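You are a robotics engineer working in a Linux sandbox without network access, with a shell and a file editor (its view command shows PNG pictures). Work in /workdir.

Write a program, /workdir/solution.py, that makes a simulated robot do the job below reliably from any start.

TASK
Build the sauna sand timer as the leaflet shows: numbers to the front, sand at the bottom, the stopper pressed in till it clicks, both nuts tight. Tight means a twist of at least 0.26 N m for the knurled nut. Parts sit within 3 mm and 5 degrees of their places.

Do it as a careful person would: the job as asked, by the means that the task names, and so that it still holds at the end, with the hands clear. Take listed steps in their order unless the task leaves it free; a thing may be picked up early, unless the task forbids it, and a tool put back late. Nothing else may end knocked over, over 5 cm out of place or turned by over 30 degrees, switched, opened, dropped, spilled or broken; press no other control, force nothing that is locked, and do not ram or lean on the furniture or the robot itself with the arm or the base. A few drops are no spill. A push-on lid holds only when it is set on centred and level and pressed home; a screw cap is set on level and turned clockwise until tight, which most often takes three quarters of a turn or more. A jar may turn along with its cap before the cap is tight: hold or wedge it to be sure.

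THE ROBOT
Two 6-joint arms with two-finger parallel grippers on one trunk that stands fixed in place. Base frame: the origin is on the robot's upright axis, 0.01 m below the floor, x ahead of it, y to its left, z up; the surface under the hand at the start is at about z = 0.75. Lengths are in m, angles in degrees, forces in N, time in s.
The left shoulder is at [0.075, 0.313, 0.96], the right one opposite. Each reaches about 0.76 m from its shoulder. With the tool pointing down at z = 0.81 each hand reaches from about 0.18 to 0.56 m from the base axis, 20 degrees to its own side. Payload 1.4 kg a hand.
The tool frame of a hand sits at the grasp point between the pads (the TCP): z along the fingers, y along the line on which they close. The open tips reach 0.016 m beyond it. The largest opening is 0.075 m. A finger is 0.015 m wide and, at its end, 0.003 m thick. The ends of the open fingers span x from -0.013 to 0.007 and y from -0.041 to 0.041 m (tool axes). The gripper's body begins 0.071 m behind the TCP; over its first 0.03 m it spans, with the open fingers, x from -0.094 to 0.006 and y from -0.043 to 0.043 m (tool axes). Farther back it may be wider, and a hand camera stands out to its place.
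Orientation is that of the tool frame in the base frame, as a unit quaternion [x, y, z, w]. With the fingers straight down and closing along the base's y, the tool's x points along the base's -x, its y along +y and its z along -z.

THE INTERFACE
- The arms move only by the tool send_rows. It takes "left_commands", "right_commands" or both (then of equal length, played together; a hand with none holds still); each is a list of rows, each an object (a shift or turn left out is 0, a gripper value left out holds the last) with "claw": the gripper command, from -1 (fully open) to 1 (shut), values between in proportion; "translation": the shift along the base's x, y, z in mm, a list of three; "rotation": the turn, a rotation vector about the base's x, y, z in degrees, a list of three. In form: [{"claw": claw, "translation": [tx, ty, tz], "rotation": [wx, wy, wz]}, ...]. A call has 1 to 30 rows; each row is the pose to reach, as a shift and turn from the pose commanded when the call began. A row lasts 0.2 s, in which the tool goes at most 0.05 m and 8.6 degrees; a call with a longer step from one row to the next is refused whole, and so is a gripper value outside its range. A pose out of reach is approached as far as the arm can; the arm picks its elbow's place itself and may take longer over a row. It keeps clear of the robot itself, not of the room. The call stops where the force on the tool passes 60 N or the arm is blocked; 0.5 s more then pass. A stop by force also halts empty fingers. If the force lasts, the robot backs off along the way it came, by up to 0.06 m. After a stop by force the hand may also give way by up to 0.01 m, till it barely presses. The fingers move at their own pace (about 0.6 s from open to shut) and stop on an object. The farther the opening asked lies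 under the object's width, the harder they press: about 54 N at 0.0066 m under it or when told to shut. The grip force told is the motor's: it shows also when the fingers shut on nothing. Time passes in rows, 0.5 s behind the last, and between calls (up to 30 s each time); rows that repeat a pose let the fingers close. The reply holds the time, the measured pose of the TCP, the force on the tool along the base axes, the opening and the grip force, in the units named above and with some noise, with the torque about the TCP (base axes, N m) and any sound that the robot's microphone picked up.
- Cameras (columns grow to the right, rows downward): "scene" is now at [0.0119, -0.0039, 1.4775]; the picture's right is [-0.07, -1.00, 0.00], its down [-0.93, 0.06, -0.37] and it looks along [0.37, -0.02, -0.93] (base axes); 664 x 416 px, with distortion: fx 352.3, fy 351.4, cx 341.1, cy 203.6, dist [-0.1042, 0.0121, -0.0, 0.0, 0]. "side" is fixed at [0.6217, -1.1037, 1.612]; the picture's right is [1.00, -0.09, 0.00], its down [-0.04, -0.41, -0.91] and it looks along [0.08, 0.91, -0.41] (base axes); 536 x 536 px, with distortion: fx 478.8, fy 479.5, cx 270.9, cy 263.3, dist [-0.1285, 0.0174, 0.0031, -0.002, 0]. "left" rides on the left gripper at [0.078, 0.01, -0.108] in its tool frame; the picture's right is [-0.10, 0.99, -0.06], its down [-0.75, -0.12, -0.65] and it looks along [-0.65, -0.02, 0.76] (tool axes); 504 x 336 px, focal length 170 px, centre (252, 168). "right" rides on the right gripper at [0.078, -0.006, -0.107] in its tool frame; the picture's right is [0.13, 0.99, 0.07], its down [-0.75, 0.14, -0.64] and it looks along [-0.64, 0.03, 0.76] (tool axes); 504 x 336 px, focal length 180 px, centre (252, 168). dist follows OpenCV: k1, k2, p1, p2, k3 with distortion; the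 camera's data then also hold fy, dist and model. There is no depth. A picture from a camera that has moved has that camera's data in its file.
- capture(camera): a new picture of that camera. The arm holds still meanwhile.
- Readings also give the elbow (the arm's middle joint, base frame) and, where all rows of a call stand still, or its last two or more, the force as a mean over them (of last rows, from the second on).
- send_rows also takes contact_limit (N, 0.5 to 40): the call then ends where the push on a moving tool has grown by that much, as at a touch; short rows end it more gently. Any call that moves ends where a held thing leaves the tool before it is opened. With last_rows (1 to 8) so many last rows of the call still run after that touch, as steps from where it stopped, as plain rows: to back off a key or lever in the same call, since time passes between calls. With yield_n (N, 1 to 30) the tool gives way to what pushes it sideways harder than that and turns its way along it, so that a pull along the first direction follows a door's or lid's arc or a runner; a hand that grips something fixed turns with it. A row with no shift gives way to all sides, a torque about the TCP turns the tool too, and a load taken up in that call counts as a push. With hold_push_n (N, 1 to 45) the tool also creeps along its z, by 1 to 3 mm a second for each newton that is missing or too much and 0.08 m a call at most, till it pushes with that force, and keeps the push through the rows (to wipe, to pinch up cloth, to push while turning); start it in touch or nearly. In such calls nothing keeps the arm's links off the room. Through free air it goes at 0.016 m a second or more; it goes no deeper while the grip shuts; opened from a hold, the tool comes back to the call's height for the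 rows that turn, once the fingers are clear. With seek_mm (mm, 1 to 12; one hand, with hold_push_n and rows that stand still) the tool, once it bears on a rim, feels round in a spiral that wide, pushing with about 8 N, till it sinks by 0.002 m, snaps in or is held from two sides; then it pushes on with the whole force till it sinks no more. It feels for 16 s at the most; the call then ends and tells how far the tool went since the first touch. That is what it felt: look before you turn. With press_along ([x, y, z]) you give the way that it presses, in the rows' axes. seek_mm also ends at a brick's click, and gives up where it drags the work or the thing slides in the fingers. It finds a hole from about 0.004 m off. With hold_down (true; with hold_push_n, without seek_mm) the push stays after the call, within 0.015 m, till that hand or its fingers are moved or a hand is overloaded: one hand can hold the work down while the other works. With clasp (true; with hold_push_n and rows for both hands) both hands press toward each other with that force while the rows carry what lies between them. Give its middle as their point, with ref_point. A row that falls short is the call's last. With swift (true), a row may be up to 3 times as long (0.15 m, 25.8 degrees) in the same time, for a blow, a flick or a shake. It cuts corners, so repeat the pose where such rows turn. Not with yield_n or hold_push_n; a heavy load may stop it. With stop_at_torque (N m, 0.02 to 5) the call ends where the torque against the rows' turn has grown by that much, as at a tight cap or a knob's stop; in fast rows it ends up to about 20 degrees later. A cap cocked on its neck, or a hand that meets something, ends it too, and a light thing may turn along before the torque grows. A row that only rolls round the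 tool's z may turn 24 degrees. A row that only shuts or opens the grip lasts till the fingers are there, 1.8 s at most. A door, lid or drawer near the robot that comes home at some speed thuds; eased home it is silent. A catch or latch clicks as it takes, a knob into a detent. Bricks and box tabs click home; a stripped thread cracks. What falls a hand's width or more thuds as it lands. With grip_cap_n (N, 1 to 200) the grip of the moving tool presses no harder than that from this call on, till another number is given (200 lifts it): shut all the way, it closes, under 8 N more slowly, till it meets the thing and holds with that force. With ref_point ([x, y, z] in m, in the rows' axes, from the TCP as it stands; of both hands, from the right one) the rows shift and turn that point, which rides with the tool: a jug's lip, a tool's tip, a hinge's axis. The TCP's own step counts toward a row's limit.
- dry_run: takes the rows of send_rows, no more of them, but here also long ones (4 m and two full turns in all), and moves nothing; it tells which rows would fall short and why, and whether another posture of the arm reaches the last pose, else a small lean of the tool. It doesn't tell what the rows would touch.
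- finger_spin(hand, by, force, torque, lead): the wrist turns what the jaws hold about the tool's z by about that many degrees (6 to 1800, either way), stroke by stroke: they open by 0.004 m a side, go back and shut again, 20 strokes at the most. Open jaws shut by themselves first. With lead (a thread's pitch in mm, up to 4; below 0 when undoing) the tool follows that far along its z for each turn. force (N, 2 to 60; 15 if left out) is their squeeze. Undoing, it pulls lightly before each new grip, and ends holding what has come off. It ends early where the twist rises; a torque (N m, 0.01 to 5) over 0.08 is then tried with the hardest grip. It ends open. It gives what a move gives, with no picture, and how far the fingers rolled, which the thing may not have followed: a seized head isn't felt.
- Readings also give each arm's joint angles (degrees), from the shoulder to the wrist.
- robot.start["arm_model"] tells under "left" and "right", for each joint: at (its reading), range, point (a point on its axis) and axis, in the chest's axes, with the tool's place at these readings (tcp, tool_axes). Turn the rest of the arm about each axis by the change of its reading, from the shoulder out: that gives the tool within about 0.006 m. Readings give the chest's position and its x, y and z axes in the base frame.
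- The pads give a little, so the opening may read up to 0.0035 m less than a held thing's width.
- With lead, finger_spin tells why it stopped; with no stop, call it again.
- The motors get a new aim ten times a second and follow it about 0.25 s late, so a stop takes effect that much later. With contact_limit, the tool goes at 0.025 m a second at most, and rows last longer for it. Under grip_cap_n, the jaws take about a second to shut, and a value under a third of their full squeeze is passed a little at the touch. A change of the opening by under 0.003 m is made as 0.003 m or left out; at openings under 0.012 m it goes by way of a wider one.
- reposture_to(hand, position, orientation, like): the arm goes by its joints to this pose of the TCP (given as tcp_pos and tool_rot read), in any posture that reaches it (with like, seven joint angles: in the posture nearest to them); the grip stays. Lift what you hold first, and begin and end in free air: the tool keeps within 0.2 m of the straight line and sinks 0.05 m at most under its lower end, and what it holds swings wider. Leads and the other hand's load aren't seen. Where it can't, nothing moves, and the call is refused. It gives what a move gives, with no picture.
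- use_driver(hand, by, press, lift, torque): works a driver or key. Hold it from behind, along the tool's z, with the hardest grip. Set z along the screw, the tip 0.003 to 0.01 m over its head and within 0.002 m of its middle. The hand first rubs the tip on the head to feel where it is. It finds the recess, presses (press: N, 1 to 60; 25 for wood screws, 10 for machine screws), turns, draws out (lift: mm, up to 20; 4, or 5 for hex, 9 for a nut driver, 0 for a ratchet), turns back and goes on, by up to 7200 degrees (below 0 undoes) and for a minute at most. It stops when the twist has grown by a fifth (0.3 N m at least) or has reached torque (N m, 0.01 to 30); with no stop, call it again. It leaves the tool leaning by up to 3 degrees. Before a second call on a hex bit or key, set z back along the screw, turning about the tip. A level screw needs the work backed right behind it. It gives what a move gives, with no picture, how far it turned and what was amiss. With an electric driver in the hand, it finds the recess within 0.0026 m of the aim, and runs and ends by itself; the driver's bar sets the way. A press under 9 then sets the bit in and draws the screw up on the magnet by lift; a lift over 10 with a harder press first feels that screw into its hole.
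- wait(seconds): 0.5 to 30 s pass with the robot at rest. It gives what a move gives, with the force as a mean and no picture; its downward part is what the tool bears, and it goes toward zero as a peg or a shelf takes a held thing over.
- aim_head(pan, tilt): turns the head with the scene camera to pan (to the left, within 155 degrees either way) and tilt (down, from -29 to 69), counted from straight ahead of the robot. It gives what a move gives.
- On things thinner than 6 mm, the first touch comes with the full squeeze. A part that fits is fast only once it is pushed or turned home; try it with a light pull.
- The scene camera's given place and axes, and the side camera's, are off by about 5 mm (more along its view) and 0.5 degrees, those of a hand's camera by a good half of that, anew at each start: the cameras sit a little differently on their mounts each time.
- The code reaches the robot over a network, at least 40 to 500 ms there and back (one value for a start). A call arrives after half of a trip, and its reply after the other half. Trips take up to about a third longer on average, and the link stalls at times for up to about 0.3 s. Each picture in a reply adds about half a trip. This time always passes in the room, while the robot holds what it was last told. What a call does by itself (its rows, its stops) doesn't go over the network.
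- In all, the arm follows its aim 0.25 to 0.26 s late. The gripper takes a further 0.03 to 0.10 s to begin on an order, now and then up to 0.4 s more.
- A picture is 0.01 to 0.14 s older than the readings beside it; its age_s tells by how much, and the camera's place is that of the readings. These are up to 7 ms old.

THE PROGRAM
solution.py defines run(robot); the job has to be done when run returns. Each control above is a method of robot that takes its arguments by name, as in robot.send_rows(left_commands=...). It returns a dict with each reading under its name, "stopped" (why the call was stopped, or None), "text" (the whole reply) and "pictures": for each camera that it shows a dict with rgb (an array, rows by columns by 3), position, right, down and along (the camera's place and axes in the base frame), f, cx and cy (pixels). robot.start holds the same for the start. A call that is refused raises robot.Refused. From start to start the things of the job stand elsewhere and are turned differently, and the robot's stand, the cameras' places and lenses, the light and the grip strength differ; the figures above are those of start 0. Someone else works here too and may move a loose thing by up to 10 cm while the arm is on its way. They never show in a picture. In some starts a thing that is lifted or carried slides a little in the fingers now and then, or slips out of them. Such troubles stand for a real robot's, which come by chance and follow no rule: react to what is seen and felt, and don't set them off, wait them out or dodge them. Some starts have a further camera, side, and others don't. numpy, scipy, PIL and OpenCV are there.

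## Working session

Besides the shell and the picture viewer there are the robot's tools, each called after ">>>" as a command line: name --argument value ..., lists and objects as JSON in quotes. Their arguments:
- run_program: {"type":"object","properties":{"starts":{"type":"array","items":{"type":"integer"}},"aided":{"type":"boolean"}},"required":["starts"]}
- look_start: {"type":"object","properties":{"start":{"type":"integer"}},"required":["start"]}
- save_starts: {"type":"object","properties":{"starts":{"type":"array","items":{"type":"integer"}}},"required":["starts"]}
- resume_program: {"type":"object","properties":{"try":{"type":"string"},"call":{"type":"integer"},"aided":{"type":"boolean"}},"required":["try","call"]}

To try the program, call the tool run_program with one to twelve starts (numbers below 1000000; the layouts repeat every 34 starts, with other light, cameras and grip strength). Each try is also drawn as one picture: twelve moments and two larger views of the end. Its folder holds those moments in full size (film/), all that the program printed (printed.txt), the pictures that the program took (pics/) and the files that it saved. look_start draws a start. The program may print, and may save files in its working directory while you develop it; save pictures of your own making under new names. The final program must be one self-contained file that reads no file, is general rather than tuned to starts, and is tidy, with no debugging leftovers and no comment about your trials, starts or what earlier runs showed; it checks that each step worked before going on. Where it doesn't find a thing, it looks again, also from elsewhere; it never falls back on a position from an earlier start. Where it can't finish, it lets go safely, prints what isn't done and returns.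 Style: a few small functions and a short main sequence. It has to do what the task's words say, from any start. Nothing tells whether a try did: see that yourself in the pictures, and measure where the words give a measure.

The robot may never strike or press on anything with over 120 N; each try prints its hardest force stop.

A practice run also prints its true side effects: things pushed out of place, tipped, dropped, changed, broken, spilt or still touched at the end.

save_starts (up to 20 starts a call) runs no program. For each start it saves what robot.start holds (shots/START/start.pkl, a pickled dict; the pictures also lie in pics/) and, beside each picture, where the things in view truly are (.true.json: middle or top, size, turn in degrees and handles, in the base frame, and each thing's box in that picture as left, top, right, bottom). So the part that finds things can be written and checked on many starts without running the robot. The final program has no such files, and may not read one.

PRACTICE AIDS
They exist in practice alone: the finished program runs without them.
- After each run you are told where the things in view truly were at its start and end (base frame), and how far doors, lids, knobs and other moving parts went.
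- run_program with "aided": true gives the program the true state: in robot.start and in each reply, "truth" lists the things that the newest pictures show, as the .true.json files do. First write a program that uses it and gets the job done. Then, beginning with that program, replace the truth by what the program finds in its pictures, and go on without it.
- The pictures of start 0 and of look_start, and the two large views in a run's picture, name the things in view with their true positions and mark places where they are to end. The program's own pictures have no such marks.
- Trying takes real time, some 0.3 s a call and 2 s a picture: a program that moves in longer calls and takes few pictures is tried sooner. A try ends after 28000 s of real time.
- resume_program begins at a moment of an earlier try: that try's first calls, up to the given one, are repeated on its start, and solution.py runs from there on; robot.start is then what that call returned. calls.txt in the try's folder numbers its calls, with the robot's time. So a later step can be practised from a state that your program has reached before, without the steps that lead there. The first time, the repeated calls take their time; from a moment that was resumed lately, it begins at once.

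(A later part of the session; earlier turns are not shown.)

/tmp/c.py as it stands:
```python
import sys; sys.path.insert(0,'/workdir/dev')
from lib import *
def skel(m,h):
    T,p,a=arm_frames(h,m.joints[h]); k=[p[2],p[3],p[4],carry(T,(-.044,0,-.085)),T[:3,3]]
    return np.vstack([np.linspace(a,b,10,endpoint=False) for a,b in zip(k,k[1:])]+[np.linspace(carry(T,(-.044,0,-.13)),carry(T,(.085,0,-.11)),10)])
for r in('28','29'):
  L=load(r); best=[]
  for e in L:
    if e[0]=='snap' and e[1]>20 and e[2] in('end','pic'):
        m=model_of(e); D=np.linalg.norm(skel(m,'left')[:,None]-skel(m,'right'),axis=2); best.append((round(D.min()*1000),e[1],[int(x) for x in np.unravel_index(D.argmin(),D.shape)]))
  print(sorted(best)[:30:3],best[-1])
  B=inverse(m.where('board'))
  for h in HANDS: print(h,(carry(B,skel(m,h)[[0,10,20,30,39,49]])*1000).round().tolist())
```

View /workdir/runs/077_start312/film.png

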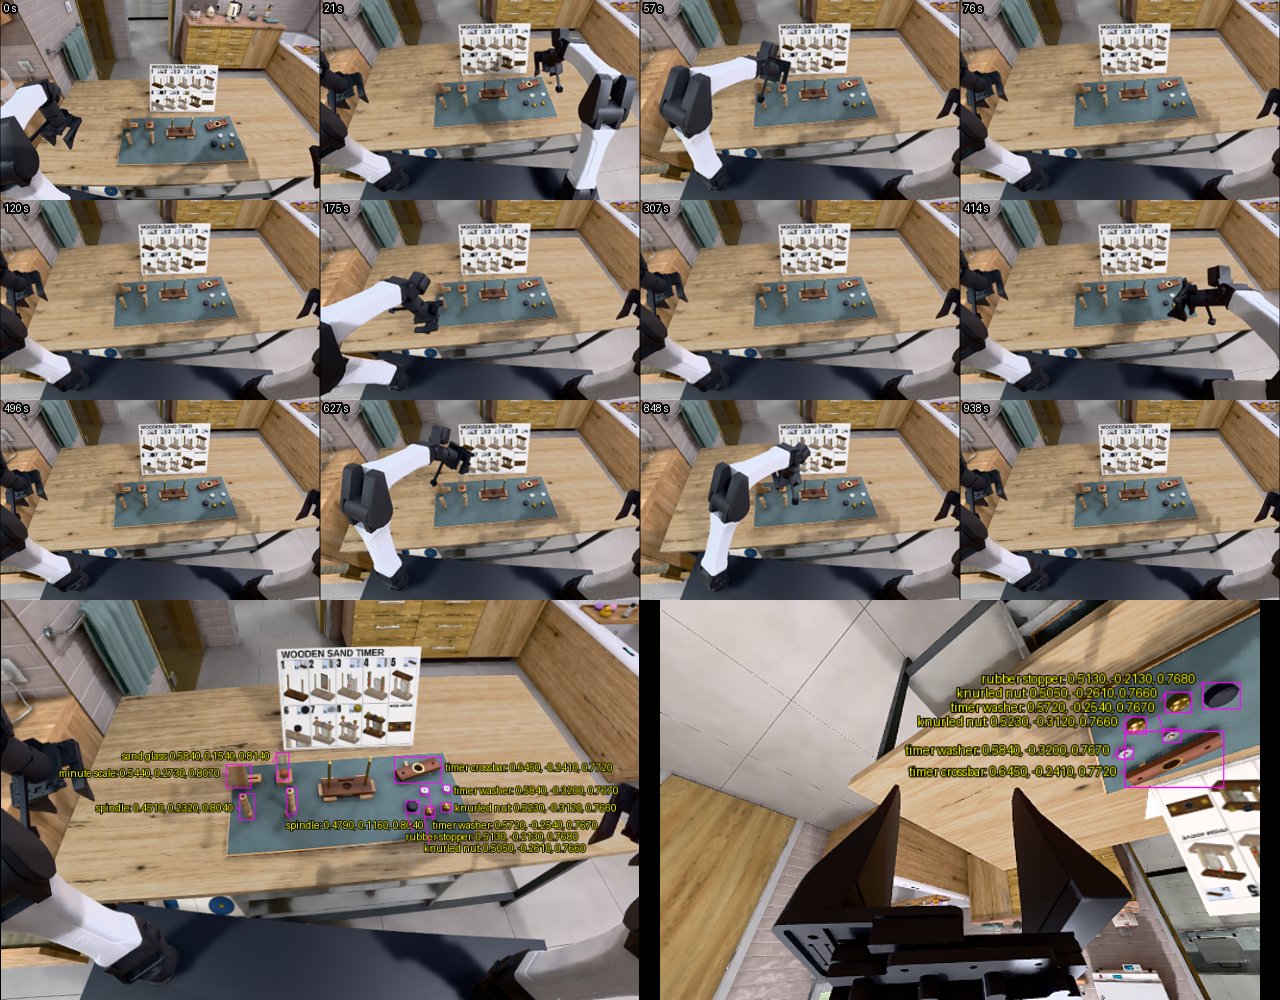

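```bash
cd /workdir; ls runs/077_start312 runs/077_start312/pics | head -40; cat runs/077_start312/pics/$(ls runs/077_start312/pics | grep left.json | head -1); echo; cd dev; cat seq.py; cat build.py; cat c.py; ls ../src* -d; ls -t *.py | head -20; python seq.py 077_start312 0 9 3
```

```text
runs/077_start312:
calls.txt
film
film.png
pics
printed.txt
solution.py

runs/077_start312/pics:
000_left.json
000_left.png
000_right.json
000_right.png
000_scene.json
000_scene.png
000_side.json
000_side.png
005_scene.json
005_scene.png
008_right.json
008_right.png
010_right.json
010_right.png
013_right.json
013_right.png
015_left.json
015_left.png
018_left.json
018_left.png
021_left.json
021_left.png
026_scene.json
026_scene.png
030_left.json
030_left.png
037_scene.json
037_scene.png
041_left.json
041_left.png
048_left.json
{"position": [0.1983, 0.4427, 1.0855], "right": [0.0796, 0.9949, 0.0621], "down": [0.7641, -0.1009, 0.6372], "along": [0.6401, -0.0033, -0.7683], "f": 164.1, "cx": 252.0, "cy": 168.0, "age_s": 0.129}
import sys,cv2,glob,os,numpy as np
run,a,b=sys.argv[1],int(sys.argv[2]),int(sys.argv[3])
cols=int(sys.argv[4]) if len(sys.argv)>4 else 4
fs=sorted(glob.glob(f'/workdir/runs/{run}/pics/*.png'),key=lambda f:int(os.path.basename(f).split('_')[0]))
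ims=[]
for f in fs:
    n=int(os.path.basename(f).split('_')[0])
    if a<=n<=b:
        im=cv2.resize(cv2.imread(f),(504,336))
        if 'scene' not in f: im=im[::-1,::-1].copy()
        cv2.putText(im,os.path.basename(f),(4,16),0,0.55,(0,255,255),2); ims.append(im)
while len(ims)%cols: ims.append(np.zeros_like(ims[0]))
cv2.imwrite('/workdir/pics/b.png',np.vstack([np.hstack(ims[i:i+cols]) for i in range(0,len(ims),cols)]))
# build.py [final] | [extra.py] [resume RUN CALL [RUN CALL ...]]
import sys,glob,pickle,zlib,base64,re
a=sys.argv[1:]; s=''.join(open(f).read() for f in sorted(glob.glob('/workdir/src/*.py')))
if 'final' in a:
    s=re.sub(r'^ *say\(.*\n','',s,flags=re.M).rstrip()+'\n'
else:
    for f in a:
        if f.endswith('.py'): s+='\n'+open(f).read()
    st={}
    if 'resume' in a:
      r=a[a.index('resume')+1:]
      for run,c in zip(r[::2],r[1::2]):
        L=pickle.load(open(f'/workdir/runs/{run}/log.pkl','rb'))
        e=[x for x in L if x[0]=='snap' and x[1]==int(c) and x[2] not in('send','pic')] or [x for x in L if x[0]=='snap' and x[1]==int(c)]
        clock=[x[4]['clock'] for x in L if x[0]=='call' and x[1]<=int(c) and 'clock' in x[4]][-1]
        st[clock]=base64.b64encode(zlib.compress(pickle.dumps((e[-1][1],e[-1][3],e[-1][4])))).decode(); print('state',e[-1][2],clock); del L
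    s+=f'\n_STATE={st!r}\n_TRACE="survey mount take insert press tighten search_for read_scale confirm set_down locate back_off straighten rock_back prod_scale come_close".split()\n'+open('/workdir/dev/dbg.py').read()
open('/workdir/solution.py','w').write(s); compile(s,'s','exec')
MINUTES = 110; TROUBLES = 12
../src
../src_038
../src_045
../src_054
../src_055
../src_057
../src_059
../src_062
../src_064
../src_067
../src_068
../src_069
../src_071
../src_072
../src_073
../src_077
c3.py
dbg.py
c2.py
t_pr5.py
mont.py
t_pr4.py
t_pr3.py
t_pr2.py
seq.py
t_low2.py
t_lift.py
t_ms.py
t_sh.py
t_low.py
t_pull.py
strip.py
endm.py
t_sc.py
tt.py
t_x.py
```

```bash
cd /workdir; sed -n 386,403p solution.py; sed -n 466,787p solution.py; sed -n 1161,1216p solution.py
```

```text
class Picture:
    """One picture with its lens, and its edges."""

    def __init__(self, camera, shot):
        self.camera = camera
        self.rgb = shot["rgb"].astype(np.float32)
        self.size = np.array(self.rgb.shape[1::-1])
        axes = Rotation.from_matrix(np.column_stack([shot["right"], shot["down"], shot["along"]]))
        self.told_pose = pose(shot["position"], axes.as_matrix())
        self.over_board = None
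        self.focal = np.array([shot["f"], shot.get("fy", shot["f"])])
        self.centre = np.array([shot["cx"], shot["cy"]]) - 0.5
        self.distortion = shot.get("dist")
        self.smooth = cv2.GaussianBlur(self.rgb, (0, 0), 0.6)
        self.grains = {0: self.edge_directions()}
        red, green, blue = np.log(self.smooth + 8).transpose(2, 0, 1)
        self.tint = np.dstack([red - green, blue - green, green])


JOINT_ZERO_DOUBT = np.array([0.4, 0.3, 0.4, 1.6, 1.6, 2.5]) * DEG
JOINT_PLAY = np.array([0.15, 0.1, 0.12, 0.18, 0.18, 0.18]) * DEG
BACKLASH = np.array([0.15, 0, 0, 0, 0.05, 0.05]) * DEG
# A hand also strays from its readings by some millimetres, which change slowly with the arm's posture.
STRAY = np.full(3, 1.5 * MM)
PLAY_MEMORY, STRAY_MEMORY = 1.5 * DEG, 50 * DEG
EDGE_NOISE = 0.6
# A printed line tells its place far better than an edge, and nothing else shows well how the scale is turned.
TICK_WEIGHT = 20

Outline = namedtuple("Outline", "picture name points uv normals outward")


def doubt(across, up, tilt, yaw):
    """The standard deviations of a pose, from mm and degrees."""
    return np.array([across * MM, across * MM, up * MM, tilt * DEG, tilt * DEG, yaw * DEG])


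def adjoint(T):
    """Takes a small shift and turn in a frame's own axes to the same motion in the outer frame."""
    A = np.zeros((6, 6))
    A[:3, :3] = A[3:, 3:] = T[:3, :3]
    A[:3, 3:] = np.cross(T[:3, 3], T[:3, :3].T).T
    return A


def blocked(eye, points, planes):
    """Which of the lines of sight from the eye to the points pass through a convex solid."""
    start = planes[:, :3] @ eye + planes[:, 3] + 0.5 * MM
    change = (points - eye) @ planes[:, :3].T
    crossing = -start / np.where(np.abs(change) < 1e-12, 1e-12, change)
    enter = np.where(change < 0, crossing, 0).max(1)
    leave = np.where(change < 0, 1, crossing).min(1)
    return np.maximum(enter, 0) < np.minimum(leave, 1)


def crowded(outline):
    """Which points lie on inner edges that run too close beside others to be told from them."""
    offsets, normals = outline.uv - outline.uv[:, None], outline.normals
    across, along = (np.einsum("ijk,ik->ij", offsets, way) for way in (normals, normals[:, ::-1] * [1, -1]))
    across = np.where(outline.outward[:, None], across * outline.outward[:, None], np.abs(across))
    return ((np.abs(normals @ normals.T) > 0.85) & (np.abs(along) < 1.5) & (across > 0.3) & (across < 3)).any(1)


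def without(outline, dropped):
    return Outline(*outline[:2], *(part[~dropped] for part in outline[2:]))


class Model:
    """Where all things are, and how far the readings are off, with their joint covariance.

    Every thing has a pose in the frame of its parent: the board, the base, or a hand.
    """

    def __init__(self):
        self.slots, self.values, self.parents = {}, {}, {}
        self.spread = np.zeros((0, 0))
        self.joints, self.backlash, self.opening, self.mat_tint = {}, {}, {}, {}
        self.parts, self.mishaps = dict(PARTS), {hand: [] for hand in HANDS}
        self.put("size", np.array([0.96]), [0.04])
        self.put("scene", np.eye(4), doubt(5, 5, 0.5, 0.5) * [1, 1, 1.5, 1, 1, 1])
        for hand in HANDS:
            self.put(hand + " root", pose(arm_root(hand)) @ turn(1, -0.9 * DEG), doubt(6, 3, 0.5, 0.2))
            self.put(hand + " zeros", np.zeros(6), JOINT_ZERO_DOUBT)
            self.put(hand, np.eye(4), doubt(1, 1, 0.3, 0.3), hand + " wrist")
            self.put(hand + " play", np.zeros(6), JOINT_PLAY)
            self.put(hand + " stray", np.zeros(3), STRAY)

    @property
    def size(self):
        return self.values["size"][0]

    def put(self, name, value, doubts, parent=None):
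        """Sets an estimate afresh."""
        if name not in self.slots:
            self.slots[name] = slice(len(self.spread), len(self.spread) + len(doubts))
            self.spread = np.pad(self.spread, (0, len(doubts)))
        slot, change = self.slots[name], np.eye(len(self.spread))
        change[slot] = 0
        if name in KIT and parent:
            # How far a part lies from its parent's middle, or from the lens that saw it, goes with the kit's size.
            offset = (value - self.values.get(parent + " lens", np.eye(4)))[:3, 3]
            change[slot, self.slots["size"]][:3, 0] = offset @ value[:3, :3] / self.size
        self.spread = change @ self.spread @ change.T
        self.values[name], self.parents[name] = value, parent
        self.loosen(name, doubts)

    def loosen(self, name, doubts):
        slot = self.slots[name]
        self.spread[slot, slot] += np.diag(np.square(doubts))

    def unsettle(self, name, doubts):
        """Allows for a part having shifted along its parent's axes; if it is held, about the fingers' ends."""
        T = self.values[name]
        change = adjoint(inverse(T) @ (PINCH if self.parents[name] in HANDS else pose(T[:3, 3]))) * doubts
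        self.spread[self.slots[name], self.slots[name]] += change @ change.T

    def turn_round(self, name, axis):
        """Swaps a thing's two ends or faces, by half a turn about an axis through its middle."""
        middle = KIT[name].middle * self.size
        half, change = pose(middle) @ turn(axis, np.pi) @ pose(-middle), np.eye(len(self.spread))
        change[self.slots[name], self.slots[name]] = adjoint(half)
        self.values[name], self.spread = self.values[name] @ half, change @ self.spread @ change.T

    def fade(self, name, kept, doubts):
        """Keeps only some shares of an estimate, and lets its doubts grow back."""
        slot = self.slots[name]
        self.values[name] = self.values[name] * kept
        self.spread[slot] *= np.reshape(kept, (-1, 1))
        self.spread[:, slot] *= kept
        self.loosen(name, doubts * np.sqrt(1 - kept ** 2))

    def read(self, hand, told, opening):
        """Takes in a hand's readings. The farther its joints went, the less is known of their play."""
        joints = joint_angles(hand, told)[0]
        moved = joints - self.joints.get(hand, joints)
        self.backlash[hand] = (self.backlash.get(hand, 0) - moved).clip(-BACKLASH, BACKLASH)
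        self.fade(hand + " play", np.exp(-np.abs(moved) / PLAY_MEMORY), JOINT_PLAY)
        self.fade(hand + " stray", np.exp(-moved @ moved / STRAY_MEMORY ** 2), STRAY)
        self.joints[hand], self.opening[hand] = joints, opening

    def joint_errors(self, hand):
        return self.values[hand + " zeros"] + self.values[hand + " play"] + self.backlash[hand]

    def root_error(self, hand):
        return pose(self.values[hand + " stray"]) @ self.values[hand + " root"] @ pose(-arm_root(hand))

    def joints_for(self, hand, T):
        """The joint readings at which the hand truly has this pose, and the arm's length left over."""
        joints, spare = joint_angles(hand, inverse(self.root_error(hand)) @ T @ inverse(self.values[hand]))
        return joints - self.joint_errors(hand), spare

    def hand_at(self, hand, joints):
        """The hand's true pose at these joint readings."""
        T = arm_frames(hand, joints + self.joint_errors(hand))[0]
        return self.root_error(hand) @ T @ self.values[hand]

    def frame(self, name):
        """A thing's pose in the robot's frame, and how each estimate would move it."""
        motion = np.zeros((6, len(self.spread)))
        if name is None:
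            return np.eye(4), motion
        if name.endswith(" wrist"):
            hand = name.split()[0]
            root, motion = self.root_error(hand), self.frame(hand + " root")[1]
            T, points, axes = arm_frames(hand, self.joints[hand] + self.joint_errors(hand))
            screws = adjoint(root) @ np.vstack([np.cross(points, axes).T, axes.T])
            motion[:, self.slots[hand + " zeros"]] = motion[:, self.slots[hand + " play"]] = screws
            motion[:3, self.slots[hand + " stray"]] = np.eye(3)
            return root @ T, motion
        if name in BELONGS_TO:
            return self.frame(BELONGS_TO[name])
        if name in FINGERS:
            hand, side = FINGERS[name]
            T, motion = self.frame(hand)
            return T @ pose((0, side * self.opening[hand] / 2, 0)), motion
        T, motion = self.frame(self.parents[name])
        T = T @ self.values[name]
        motion[:, self.slots[name]] = adjoint(T)
        return T, motion

    def where(self, name, seen_from=None):
        return inverse(self.frame(seen_from)[0]) @ self.frame(name)[0]

    def hang(self, name, parent):
        """Lets a thing ride with another parent from where it is now."""
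        (T, motion), (frame, frame_motion) = self.frame(name), self.frame(parent)
        change = np.eye(len(self.spread))
        change[self.slots[name]] = adjoint(inverse(T)) @ (motion - frame_motion)
        self.spread = change @ self.spread @ change.T
        self.values[name], self.parents[name] = inverse(frame) @ T, parent

    def camera_frame(self, picture):
        if picture.over_board is not None:
            T, motion = self.frame("board")
            return T @ picture.over_board, motion
        if picture.camera in HANDS:
            return self.frame(picture.camera + " lens")
        T = picture.told_pose @ self.values["scene"]
        motion = np.zeros((6, len(self.spread)))
        motion[:, self.slots["scene"]] = adjoint(T)
        return T, motion

    def scale_of(self, name):
        return self.size if name in KIT else 1.0

    def things(self):
        return [name for name in SHAPES if name in self.values or name in FINGERS]

    def hidden(self, eye, points, ignore=()):
        """Which points cannot be seen from the eye."""
        hidden = np.zeros(len(points), bool)
        for name in set(self.things()) - set(ignore):
            T, scale = inverse(self.where(name)), self.scale_of(name)
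            local_eye, local = carry(T, eye) / scale, carry(T, points) / scale
            near = np.flatnonzero(blocked(local_eye, local, SHAPES[name].bounds))
            for _, planes in SHAPES[name].solids if len(near) else ():
                hidden[near] |= blocked(local_eye, local[near], planes)
        return hidden

    def outline(self, picture, name, T, most=400):
        """The edges that a thing shows when it stands at T in the camera's frame."""
        shape, scale = SHAPES[name], self.scale_of(name)
        points = shape.points * scale
        facing = np.einsum("nij,nj->ni", shape.faces, inverse(T)[:3, 3] - points) > 0
        rim = facing[:, 0] != facing[:, 1]
        index = np.flatnonzero(rim | shape.sharp & facing[:, 0])
        seen = carry(T, points[index])
        uv = picture.project(seen)
        runs = (picture.project(carry(T, points[index] + shape.runs[index] * scale / 100)) - uv) * 100
        lengths = np.linalg.norm(runs, axis=1) * (picture.shows(uv) & (seen[:, 2] > 0.02))
        spacing = max(2.0, lengths.sum() / most)
        chosen = np.diff(np.cumsum(lengths) // spacing, prepend=0) > 0
        index, uv, normals = index[chosen], uv[chosen], unit(runs[chosen])[:, ::-1] * [1, -1]
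        past = picture.project(carry(T, points[index] + shape.faces[index].sum(1) * 0.1 * MM)) - uv
        outward = np.sign((past * normals).sum(1)) * rim[index]
        return Outline(picture, name, shape.points[index], uv, normals, outward)

    def outlines(self, pictures, names):
        """The visible edges of these things as they are thought to stand."""
        poses, visible = [self.where(name) for name in names], []
        for picture in pictures:
            camera = self.camera_frame(picture)[0]
            found = [self.outline(picture, name, inverse(camera) @ T) for name, T in zip(names, poses)]
            points = [carry(T, o.points * self.scale_of(o.name)) for o, T in zip(found, poses)]
            hidden = self.hidden(camera[:3, 3], np.vstack(points))
            hidden = np.split(hidden, np.cumsum([len(p) for p in points])[:-1])
            visible += [without(o, h) for o, h in zip(found, hidden) if (~h).sum() > 5]
        return visible

    def ticks(self, pictures, least=5, clear=0.4):
        """The scale's ticks in those pictures that show them, at more than so many points."""
        return [o for o in self.outlines(pictures, ["ticks"])
                if len(o.uv) > least and np.percentile(o.picture.line_across(o.uv, o.normals)[1], 30) > clear]

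    def pixels(self, outline, directions):
        """Where an outline's points show now, and how each estimate moves them along the directions."""
        picture = outline.picture
        (camera, camera_motion), (T, motion) = self.camera_frame(picture), self.frame(outline.name)
        points = carry(T, outline.points * self.scale_of(outline.name))
        seen = carry(inverse(camera), points)
        uv = picture.project(seen)
        slopes = np.column_stack([((picture.project(seen + axis * 1e-6) - uv) * directions).sum(1) * 1e6
                                  for axis in camera[:3, :3]])
        rows = np.hstack([slopes, np.cross(points, slopes)]) @ (motion - camera_motion)
        if outline.name in KIT:
            rows[:, self.slots["size"]] = (slopes @ T[:3, :3] * outline.points).sum(1, keepdims=True)
        return uv, rows

    def shift(self, values, step):
        """Sets the estimates to these values, changed by the step."""
        self.values = {name: value + step[self.slots[name]] if value.ndim == 1
                       else value @ from_step(step[self.slots[name]]) for name, value in values.items()}

    def evidence(self, outline, edges, blur):
        """The normal equations that pull an outline onto the picture's edges near it."""
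        offsets, strengths = edges
        uv, rows = self.pixels(outline, outline.normals)
        misses = offsets - ((uv - outline.uv) * outline.normals).sum(1, keepdims=True)
        pulls = strengths * np.exp(-0.5 * (misses / blur) ** 2)
        miss = (pulls * misses).sum(1) / (pulls.sum(1) + 1e-9)
        weights = pulls.sum(1) / (pulls.sum(1) + 0.15) / max(blur / 2, EDGE_NOISE) ** 2
        # Blur and light shift and swell a whole outline a little, which says nothing of its place.
        loose = np.column_stack([outline.normals * 0.15, outline.outward * 0.3])
        both = np.column_stack([rows, miss])
        cross = (loose.T * weights) @ both
        sums = (both.T * weights) @ both - cross.T @ np.linalg.solve(
            np.eye(3) + (loose.T * weights) @ loose, cross)
        sums *= TICK_WEIGHT if outline.name == "ticks" else 1
        return sums[:-1, :-1], sums[:-1, -1]

    def fit(self, pictures, names, blurs=(2.0, 1.4, 1.0, 0.8, 0.7), step=None):
        """Brings the estimates in line with the edges that these things show in the pictures."""
        before, count = dict(self.values), len(self.spread)
        step = np.zeros(count) if step is None else step
        self.shift(before, step)
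        outlines = [without(o, crowded(o)) for o in self.outlines(pictures, names)]
        if not outlines:
            return
        edges = [o.picture.edges_across(o.uv, o.normals, 2.5 * blurs[0] + 1) for o in outlines]
        for o in self.ticks(pictures, least=17) if "scale" in names else ():
            # The ticks' spacing is left loose, as an outline's swelling is.
            outlines.append(o._replace(outward=(o.points[:, 2] - o.points[:, 2].mean()) / (3 * MM)))
            edges.append(o.picture.line_across(o.uv, o.normals))
        for blur in np.repeat(blurs, 2):
            parts = [self.evidence(o, e, blur) for o, e in zip(outlines, edges)]
            stiffness, pull = sum(p[0] for p in parts), sum(p[1] for p in parts)
            spread = np.linalg.solve(np.eye(count) + self.spread @ stiffness, self.spread)
            step = spread @ (pull + stiffness @ step)
            self.shift(before, step)
        self.spread = (spread + spread.T) / 2

    def search(self, pictures, names, judge=Picture.match, blurs=(2.5, 1.5, 1.0, 0.7)):
        """Tries many likely changes of the estimates, and gives the one that suits the pictures best."""
        outlines = self.outlines(pictures, names)
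        if not outlines:
            return np.zeros(len(self.spread))
        every = sum(len(o.uv) for o in outlines) // 250 + 1
        uv, normals, slopes, sources = (np.concatenate(parts)[::every] for parts in zip(*(
            (o.uv, o.normals, np.stack([self.pixels(o, way[None])[1] for way in np.eye(2)], 1),
             np.full(len(o.uv), pictures.index(o.picture))) for o in outlines)))
        sizes, ways = np.linalg.eigh(self.spread)
        root = ways * np.sqrt(sizes.clip(0))
        shifts, gains, mixes = np.linalg.svd(slopes.reshape(-1, len(root)) @ root, full_matrices=False)
        best, dice = np.zeros((1, 6)), np.random.default_rng(0)
        for scatter, blur, count in zip((1, 0.4, 0.15, 0.06), blurs, (2000, 600, 400, 300)):
            tries = best[dice.integers(len(best), size=count)] + dice.normal(size=(count, 6)) * scatter
            tries = np.vstack([best, tries])
            moved = uv + (tries @ (shifts * gains)[:, :6].T).reshape(len(tries), -1, 2)
            scores = sum(judge(pictures[i], moved[:, sources == i], normals[sources == i], blur).sum(1)
                         for i in set(sources)) / len(uv)
            best = tries[np.argsort(0.002 * (tries ** 2).sum(1) - scores)[:15]]
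        return root @ mixes[:6].T @ best[0]

    def copy(self):
        return copy.deepcopy(self)

    def adopt(self, other):
        vars(self).update(vars(other))


class Rig:
    """The robot together with the model. All poses are true ones, not the readings."""

    def __init__(self, robot):
        self.robot, self.model, self.told = robot, Model(), {}
        self.parked, self.trim = set(), dict.fromkeys(HANDS, 0)
        self.grasp = self.taken_from = None
        self.took_firmly = self.holds_firmly = self.heard_click = self.after_mishap = False
        self.take_in(robot.start)
        self.aim = dict(self.told)

    def take_in(self, reply):
        self.reply = reply
        self.heard_click |= bool(re.search("heard:.*(snap|click)", reply["text"]))
        for hand in HANDS:
            axes = Rotation.from_quat(reply[hand + "_tool_rot"]).as_matrix()
            self.told[hand] = pose(reply[hand + "_tcp_pos"], axes)
            self.model.read(hand, self.told[hand], reply[hand + "_gripper_width"])

    def call(self, control, **arguments):
        try:
            self.take_in(control(**arguments))
        except self.robot.Refused as refusal:
            raise Trouble(f"a move was refused: {refusal}") from refusal

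    def force(self, hand):
        return np.array(self.reply[hand + "_ft_force"])

    def twist(self, hand, name):
        """The torque with which a part resists being turned clockwise."""
        lever = (self.model.where(hand) - self.model.where(name))[:3, 3]
        return self.reply[hand + "_ft_torque"][2] + np.cross(lever, self.force(hand))[2]

    def leaning(self, hand, joints, tip, along=-UP):
        """How far each joint has to be told to go on for a point of the hand to press along a line with 1 N."""
        T, points, axes = arm_frames(hand, joints + self.model.joint_errors(hand))
        return np.cross(axes, (T @ tip)[:3, 3] - points) @ (along @ self.model.root_error(hand)[:3, :3]) / STIFFNESS

    def load(self, hand):
        """The part in a hand and its pose there, if any."""
        return next(((n, self.model.values[n]) for n in KIT if self.model.parents.get(n) == hand), None)

    def picture(self, camera):
        picture = Picture(camera, self.robot.capture(camera=camera)["pictures"][camera])
        if camera in HANDS and camera + " lens" not in self.model.values:
            self.model.put(camera + " lens", inverse(self.told[camera]) @ picture.told_pose,
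                           doubt(2.5, 3.5, 0.35, 0.35), camera)
        return picture

    def look(self, *cameras, unsure=()):
        self.take_in(self.robot.wait(seconds=0.5))
        pictures = [self.picture(camera) for camera in cameras]
        for picture in pictures:
            align(self.model, picture, unsure)
        return pictures
```

```bash
cd /workdir/dev; python seq.py 077_start312 5 48 4; cp ../pics/b.png ../pics/b312.png; ls ../runs/077_start314/pics/*.png | xargs -n1 basename | tr '\n' ' ' | sed 's/.png//g'; echo; ls ../runs/077_start320/pics/*.png | xargs -n1 basename | sort -n| tr '\n' ' '| sed 's/.png//g'; grep -l "Replay\|class Fake\|replay" *.py; cat lib.py | head -60
```

```text
000_left 000_right 000_scene 000_side 005_scene 008_right 010_right 013_right 015_left 018_left 020_left 025_scene 029_left 037_left 041_left 047_left 057_left 058_right 062_left 063_right 068_left 069_right 079_left 080_right 087_left 092_right 106_left 107_right 114_left 115_right 118_left 119_right 122_left 123_right 127_left 128_right 134_right 141_scene 145_left 149_left 156_left 164_left 165_right 168_left 169_right 177_left 178_right 185_scene 189_left 192_left 198_left 204_left 205_right 208_left 209_right 230_left 231_right 236_scene 239_left 242_left 247_left 254_left 255_right 258_left 259_right 283_left 284_right 290_scene 294_right 297_right 306_scene 310_right 315_right 322_right 325_right 332_right 339_scene 342_right 346_right 350_scene 353_right 357_right 361_scene 364_right 368_right 372_scene 375_right 379_right 383_scene 386_right 390_right 394_scene 397_right 401_right 
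000_left 000_right 000_scene 000_side 005_scene 008_right 010_right 013_right 015_left 018_left 020_left 025_scene 029_left 033_scene 039_right 043_right 049_right 056_right 057_left 061_right 062_left 072_right 073_left 087_right 088_left 097_left 100_left 106_left 112_left 113_scene 116_left 117_scene 122_left 127_scene 131_right 136_right 139_right 145_right 153_right 154_left 158_right 159_left 164_right 165_left 171_right 172_left 179_right 180_left 185_right 186_left 195_right 196_left 201_right 205_right 211_scene 216_left 219_left 226_left 234_left 235_right 238_left 239_right 247_left 248_right 254_scene 259_right 262_right 269_right 275_right 276_left 280_right 281_left 303_right 304_left 310_scene 314_left 317_left 322_left 329_left 330_right 333_left 334_right 351_left 352_right 358_scene 363_right 366_right 373_right 381_right 382_left 385_right 386_left 398_right 399_left 404_scene 409_right 412_right 417_right 424_right 425_left 428_right 429_left 435_right 436_left 446_right 458_scene 462_right 465_right 470_right 476_right 477_left 481_right 482_left 490_right 491_left 495_right 504_scene 508_right 513_left 518_right 524_right 529_right 535_left 540_right 546_left 552_right 558_right 563_right 568_right 573_right 578_right 582_left 586_left 591_left 595_left 599_right 603_right 607_right 611_right 616_left 620_left 624_left 628_left 631_scene 635_right 640_left 645_right 651_left 658_right 664_left 669_right 674_left 680_right 687_right 692_right 696_right 701_right 705_right 709_left 714_left 718_left 722_left 726_right 730_right 734_right 738_right 742_left 747_left 751_left 755_left 758_scene 761_right 766_left 771_right 776_left 782_right 788_left 795_right 800_left 804_right 808_right 812_left 816_left 821_right 828_right 834_right 838_right 842_left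 846_left 850_right 854_right 858_left 863_left 867_right 871_right 875_left 879_left 882_scene 886_right 892_right 897_right 901_right 906_right 912_left 918_right 925_left 931_right 936_left 941_right 946_right 951_right 957_right 963_right 967_right 971_left 975_left 979_right 983_right 987_left 991_left 995_left 999_left 1003_left 1008_left 1011_scene 1015_right 1021_right 1025_scene 1029_right 1035_right 1039_scene 1043_right 1049_right 1054_right 1058_right 1063_right 1069_left 1075_right 1081_left 1088_right 1093_left 1098_right 1103_right 1108_right 1114_right 1119_right 1123_right 1127_left 1131_left 1136_right 1140_right 1144_left 1148_left 1152_left 1156_left 1160_left 1164_left t_chain.py
t_replay.py
import sys; sys.path.insert(0,'/workdir/dev')
from u import *
import time
say=print
for _f in sorted(glob.glob('/workdir/src/*.py')): exec(compile(open(_f).read(),_f,'exec'))
def tpose(o,h): return pose(o[h+'_tcp_pos'],Rotation.from_quat(o[h+'_tool_rot']).as_matrix())
def draw(m,p,names,s=3,box=None):
    im=cv2.resize((255*(p.rgb[...,::-1]/255)**.7).astype(np.uint8),None,fx=s,fy=s,interpolation=cv2.INTER_CUBIC)
    for o in m.outlines([p],names):
        for u in o.uv: cv2.circle(im,tuple((((u+.5)*s-.5)*16).astype(int)),8 if s<4 else 20,(255,0,255),-1,cv2.LINE_AA,4)
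    if box is not None:
        c=p.project(carry(inverse(m.camera_frame(p)[0]),box[0]))*s; im=cv2.getRectSubPix(im,box[1],tuple(np.round(c)+.5))
    return im if p.camera=='scene' else im[::-1,::-1].copy()

def rundir(r): return sorted(glob.glob(f'/workdir/runs/{r}'))[-1] if '_' in r else sorted(glob.glob(f'/workdir/runs/*_start{r}'))[-1]
def load(r): return pickle.load(open(rundir(r)+'/log.pkl','rb'))
def model_of(e):
    return revive(e[3])
def revive(v):
    m=Model(); vars(m).update(copy.deepcopy(v))
    for h in HANDS:
        if h+' stray' not in m.values: m.put(h+' stray',np.zeros(3),np.zeros(3))
    return m
def views(L):
    "call number, picture, and the model as it was when the arm next moved"
    for i,e in enumerate(L):
        if e[0]=='call' and e[2]=='capture':
            s=next((x for x in L[i:] if x[0]=='snap' and x[2] in('send','end')),None)
            yield e[1],(lambda e=e:Picture(e[3]['camera'],e[4]['pictures'][e[3]['camera']])),s,e[4].get('truth')
def true_err(m,TT):
    out={}
    for n in KIT:
        c=[T for t,T in TT.items() if kind(t)==kind(n)]
        if n in m.values and c and n not in('board','base'):
            E=m.where(n,'base'); out[n]=min(((E[:3,3]-(inverse(TT['base'])@T)[:3,3])*1000 for T in c),key=np.linalg.norm)
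    return out
def rig_at(L,c,tag=None):
    e=[x for x in L if x[0]=='snap' and x[1]==c and (tag is None or x[2].startswith(tag))][-1]
    rig=Rig.__new__(Rig); rig.model=model_of(e); vars(rig).update(copy.deepcopy(e[4])); rig.drive=lambda h,p,**k: print('drive',h,len(p)); return rig
def why(rig,hand,T):
    model,room,load=rig.model,Room(rig.model,hand),rig.load(hand)
    gap=lambda at,l=load: room.gap(lifted(at,-SAG),model.opening[hand],l)
    print('ends',[(e[:3,3],gap(e),gap(e,None)) for e in (model.where(hand),T)])
    for height in room.floor+np.arange(0.05,0.4,0.04):
        path=route(model,hand,T,height); print(round(height-room.floor,2),[int(1000*gap(model.hand_at(hand,j))) for j in path])
def heading(T): return np.arctan2(T[1,0],T[0,0])
class Tape:
    "a robot that gives the recorded replies from a call on"
    Refused=KeyError
    def __init__(s,L,c): s.c=iter([e for e in L if e[0]=='call' and e[1]>=c])
    def __getattr__(s,n): return lambda **k: next(s.c)[4]
def looks(L):
    "the call number of each look's wait, its cameras and the truth"
    C=[e for e in L if e[0]=='call']
    for i,e in enumerate(C):
        if e[2]=='wait':
            cs=list(itertools.takewhile(lambda x:x[2]=='capture',C[i+1:]))
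            if cs: yield e[1],[x[3]['camera'] for x in cs],{t['name']:t for x in cs for t in x[4].get('truth') or []}
def rig_for_look(L,c):
    rig=rig_at(L,c,'pic'); rig.robot=Tape(L,c); return rig
```

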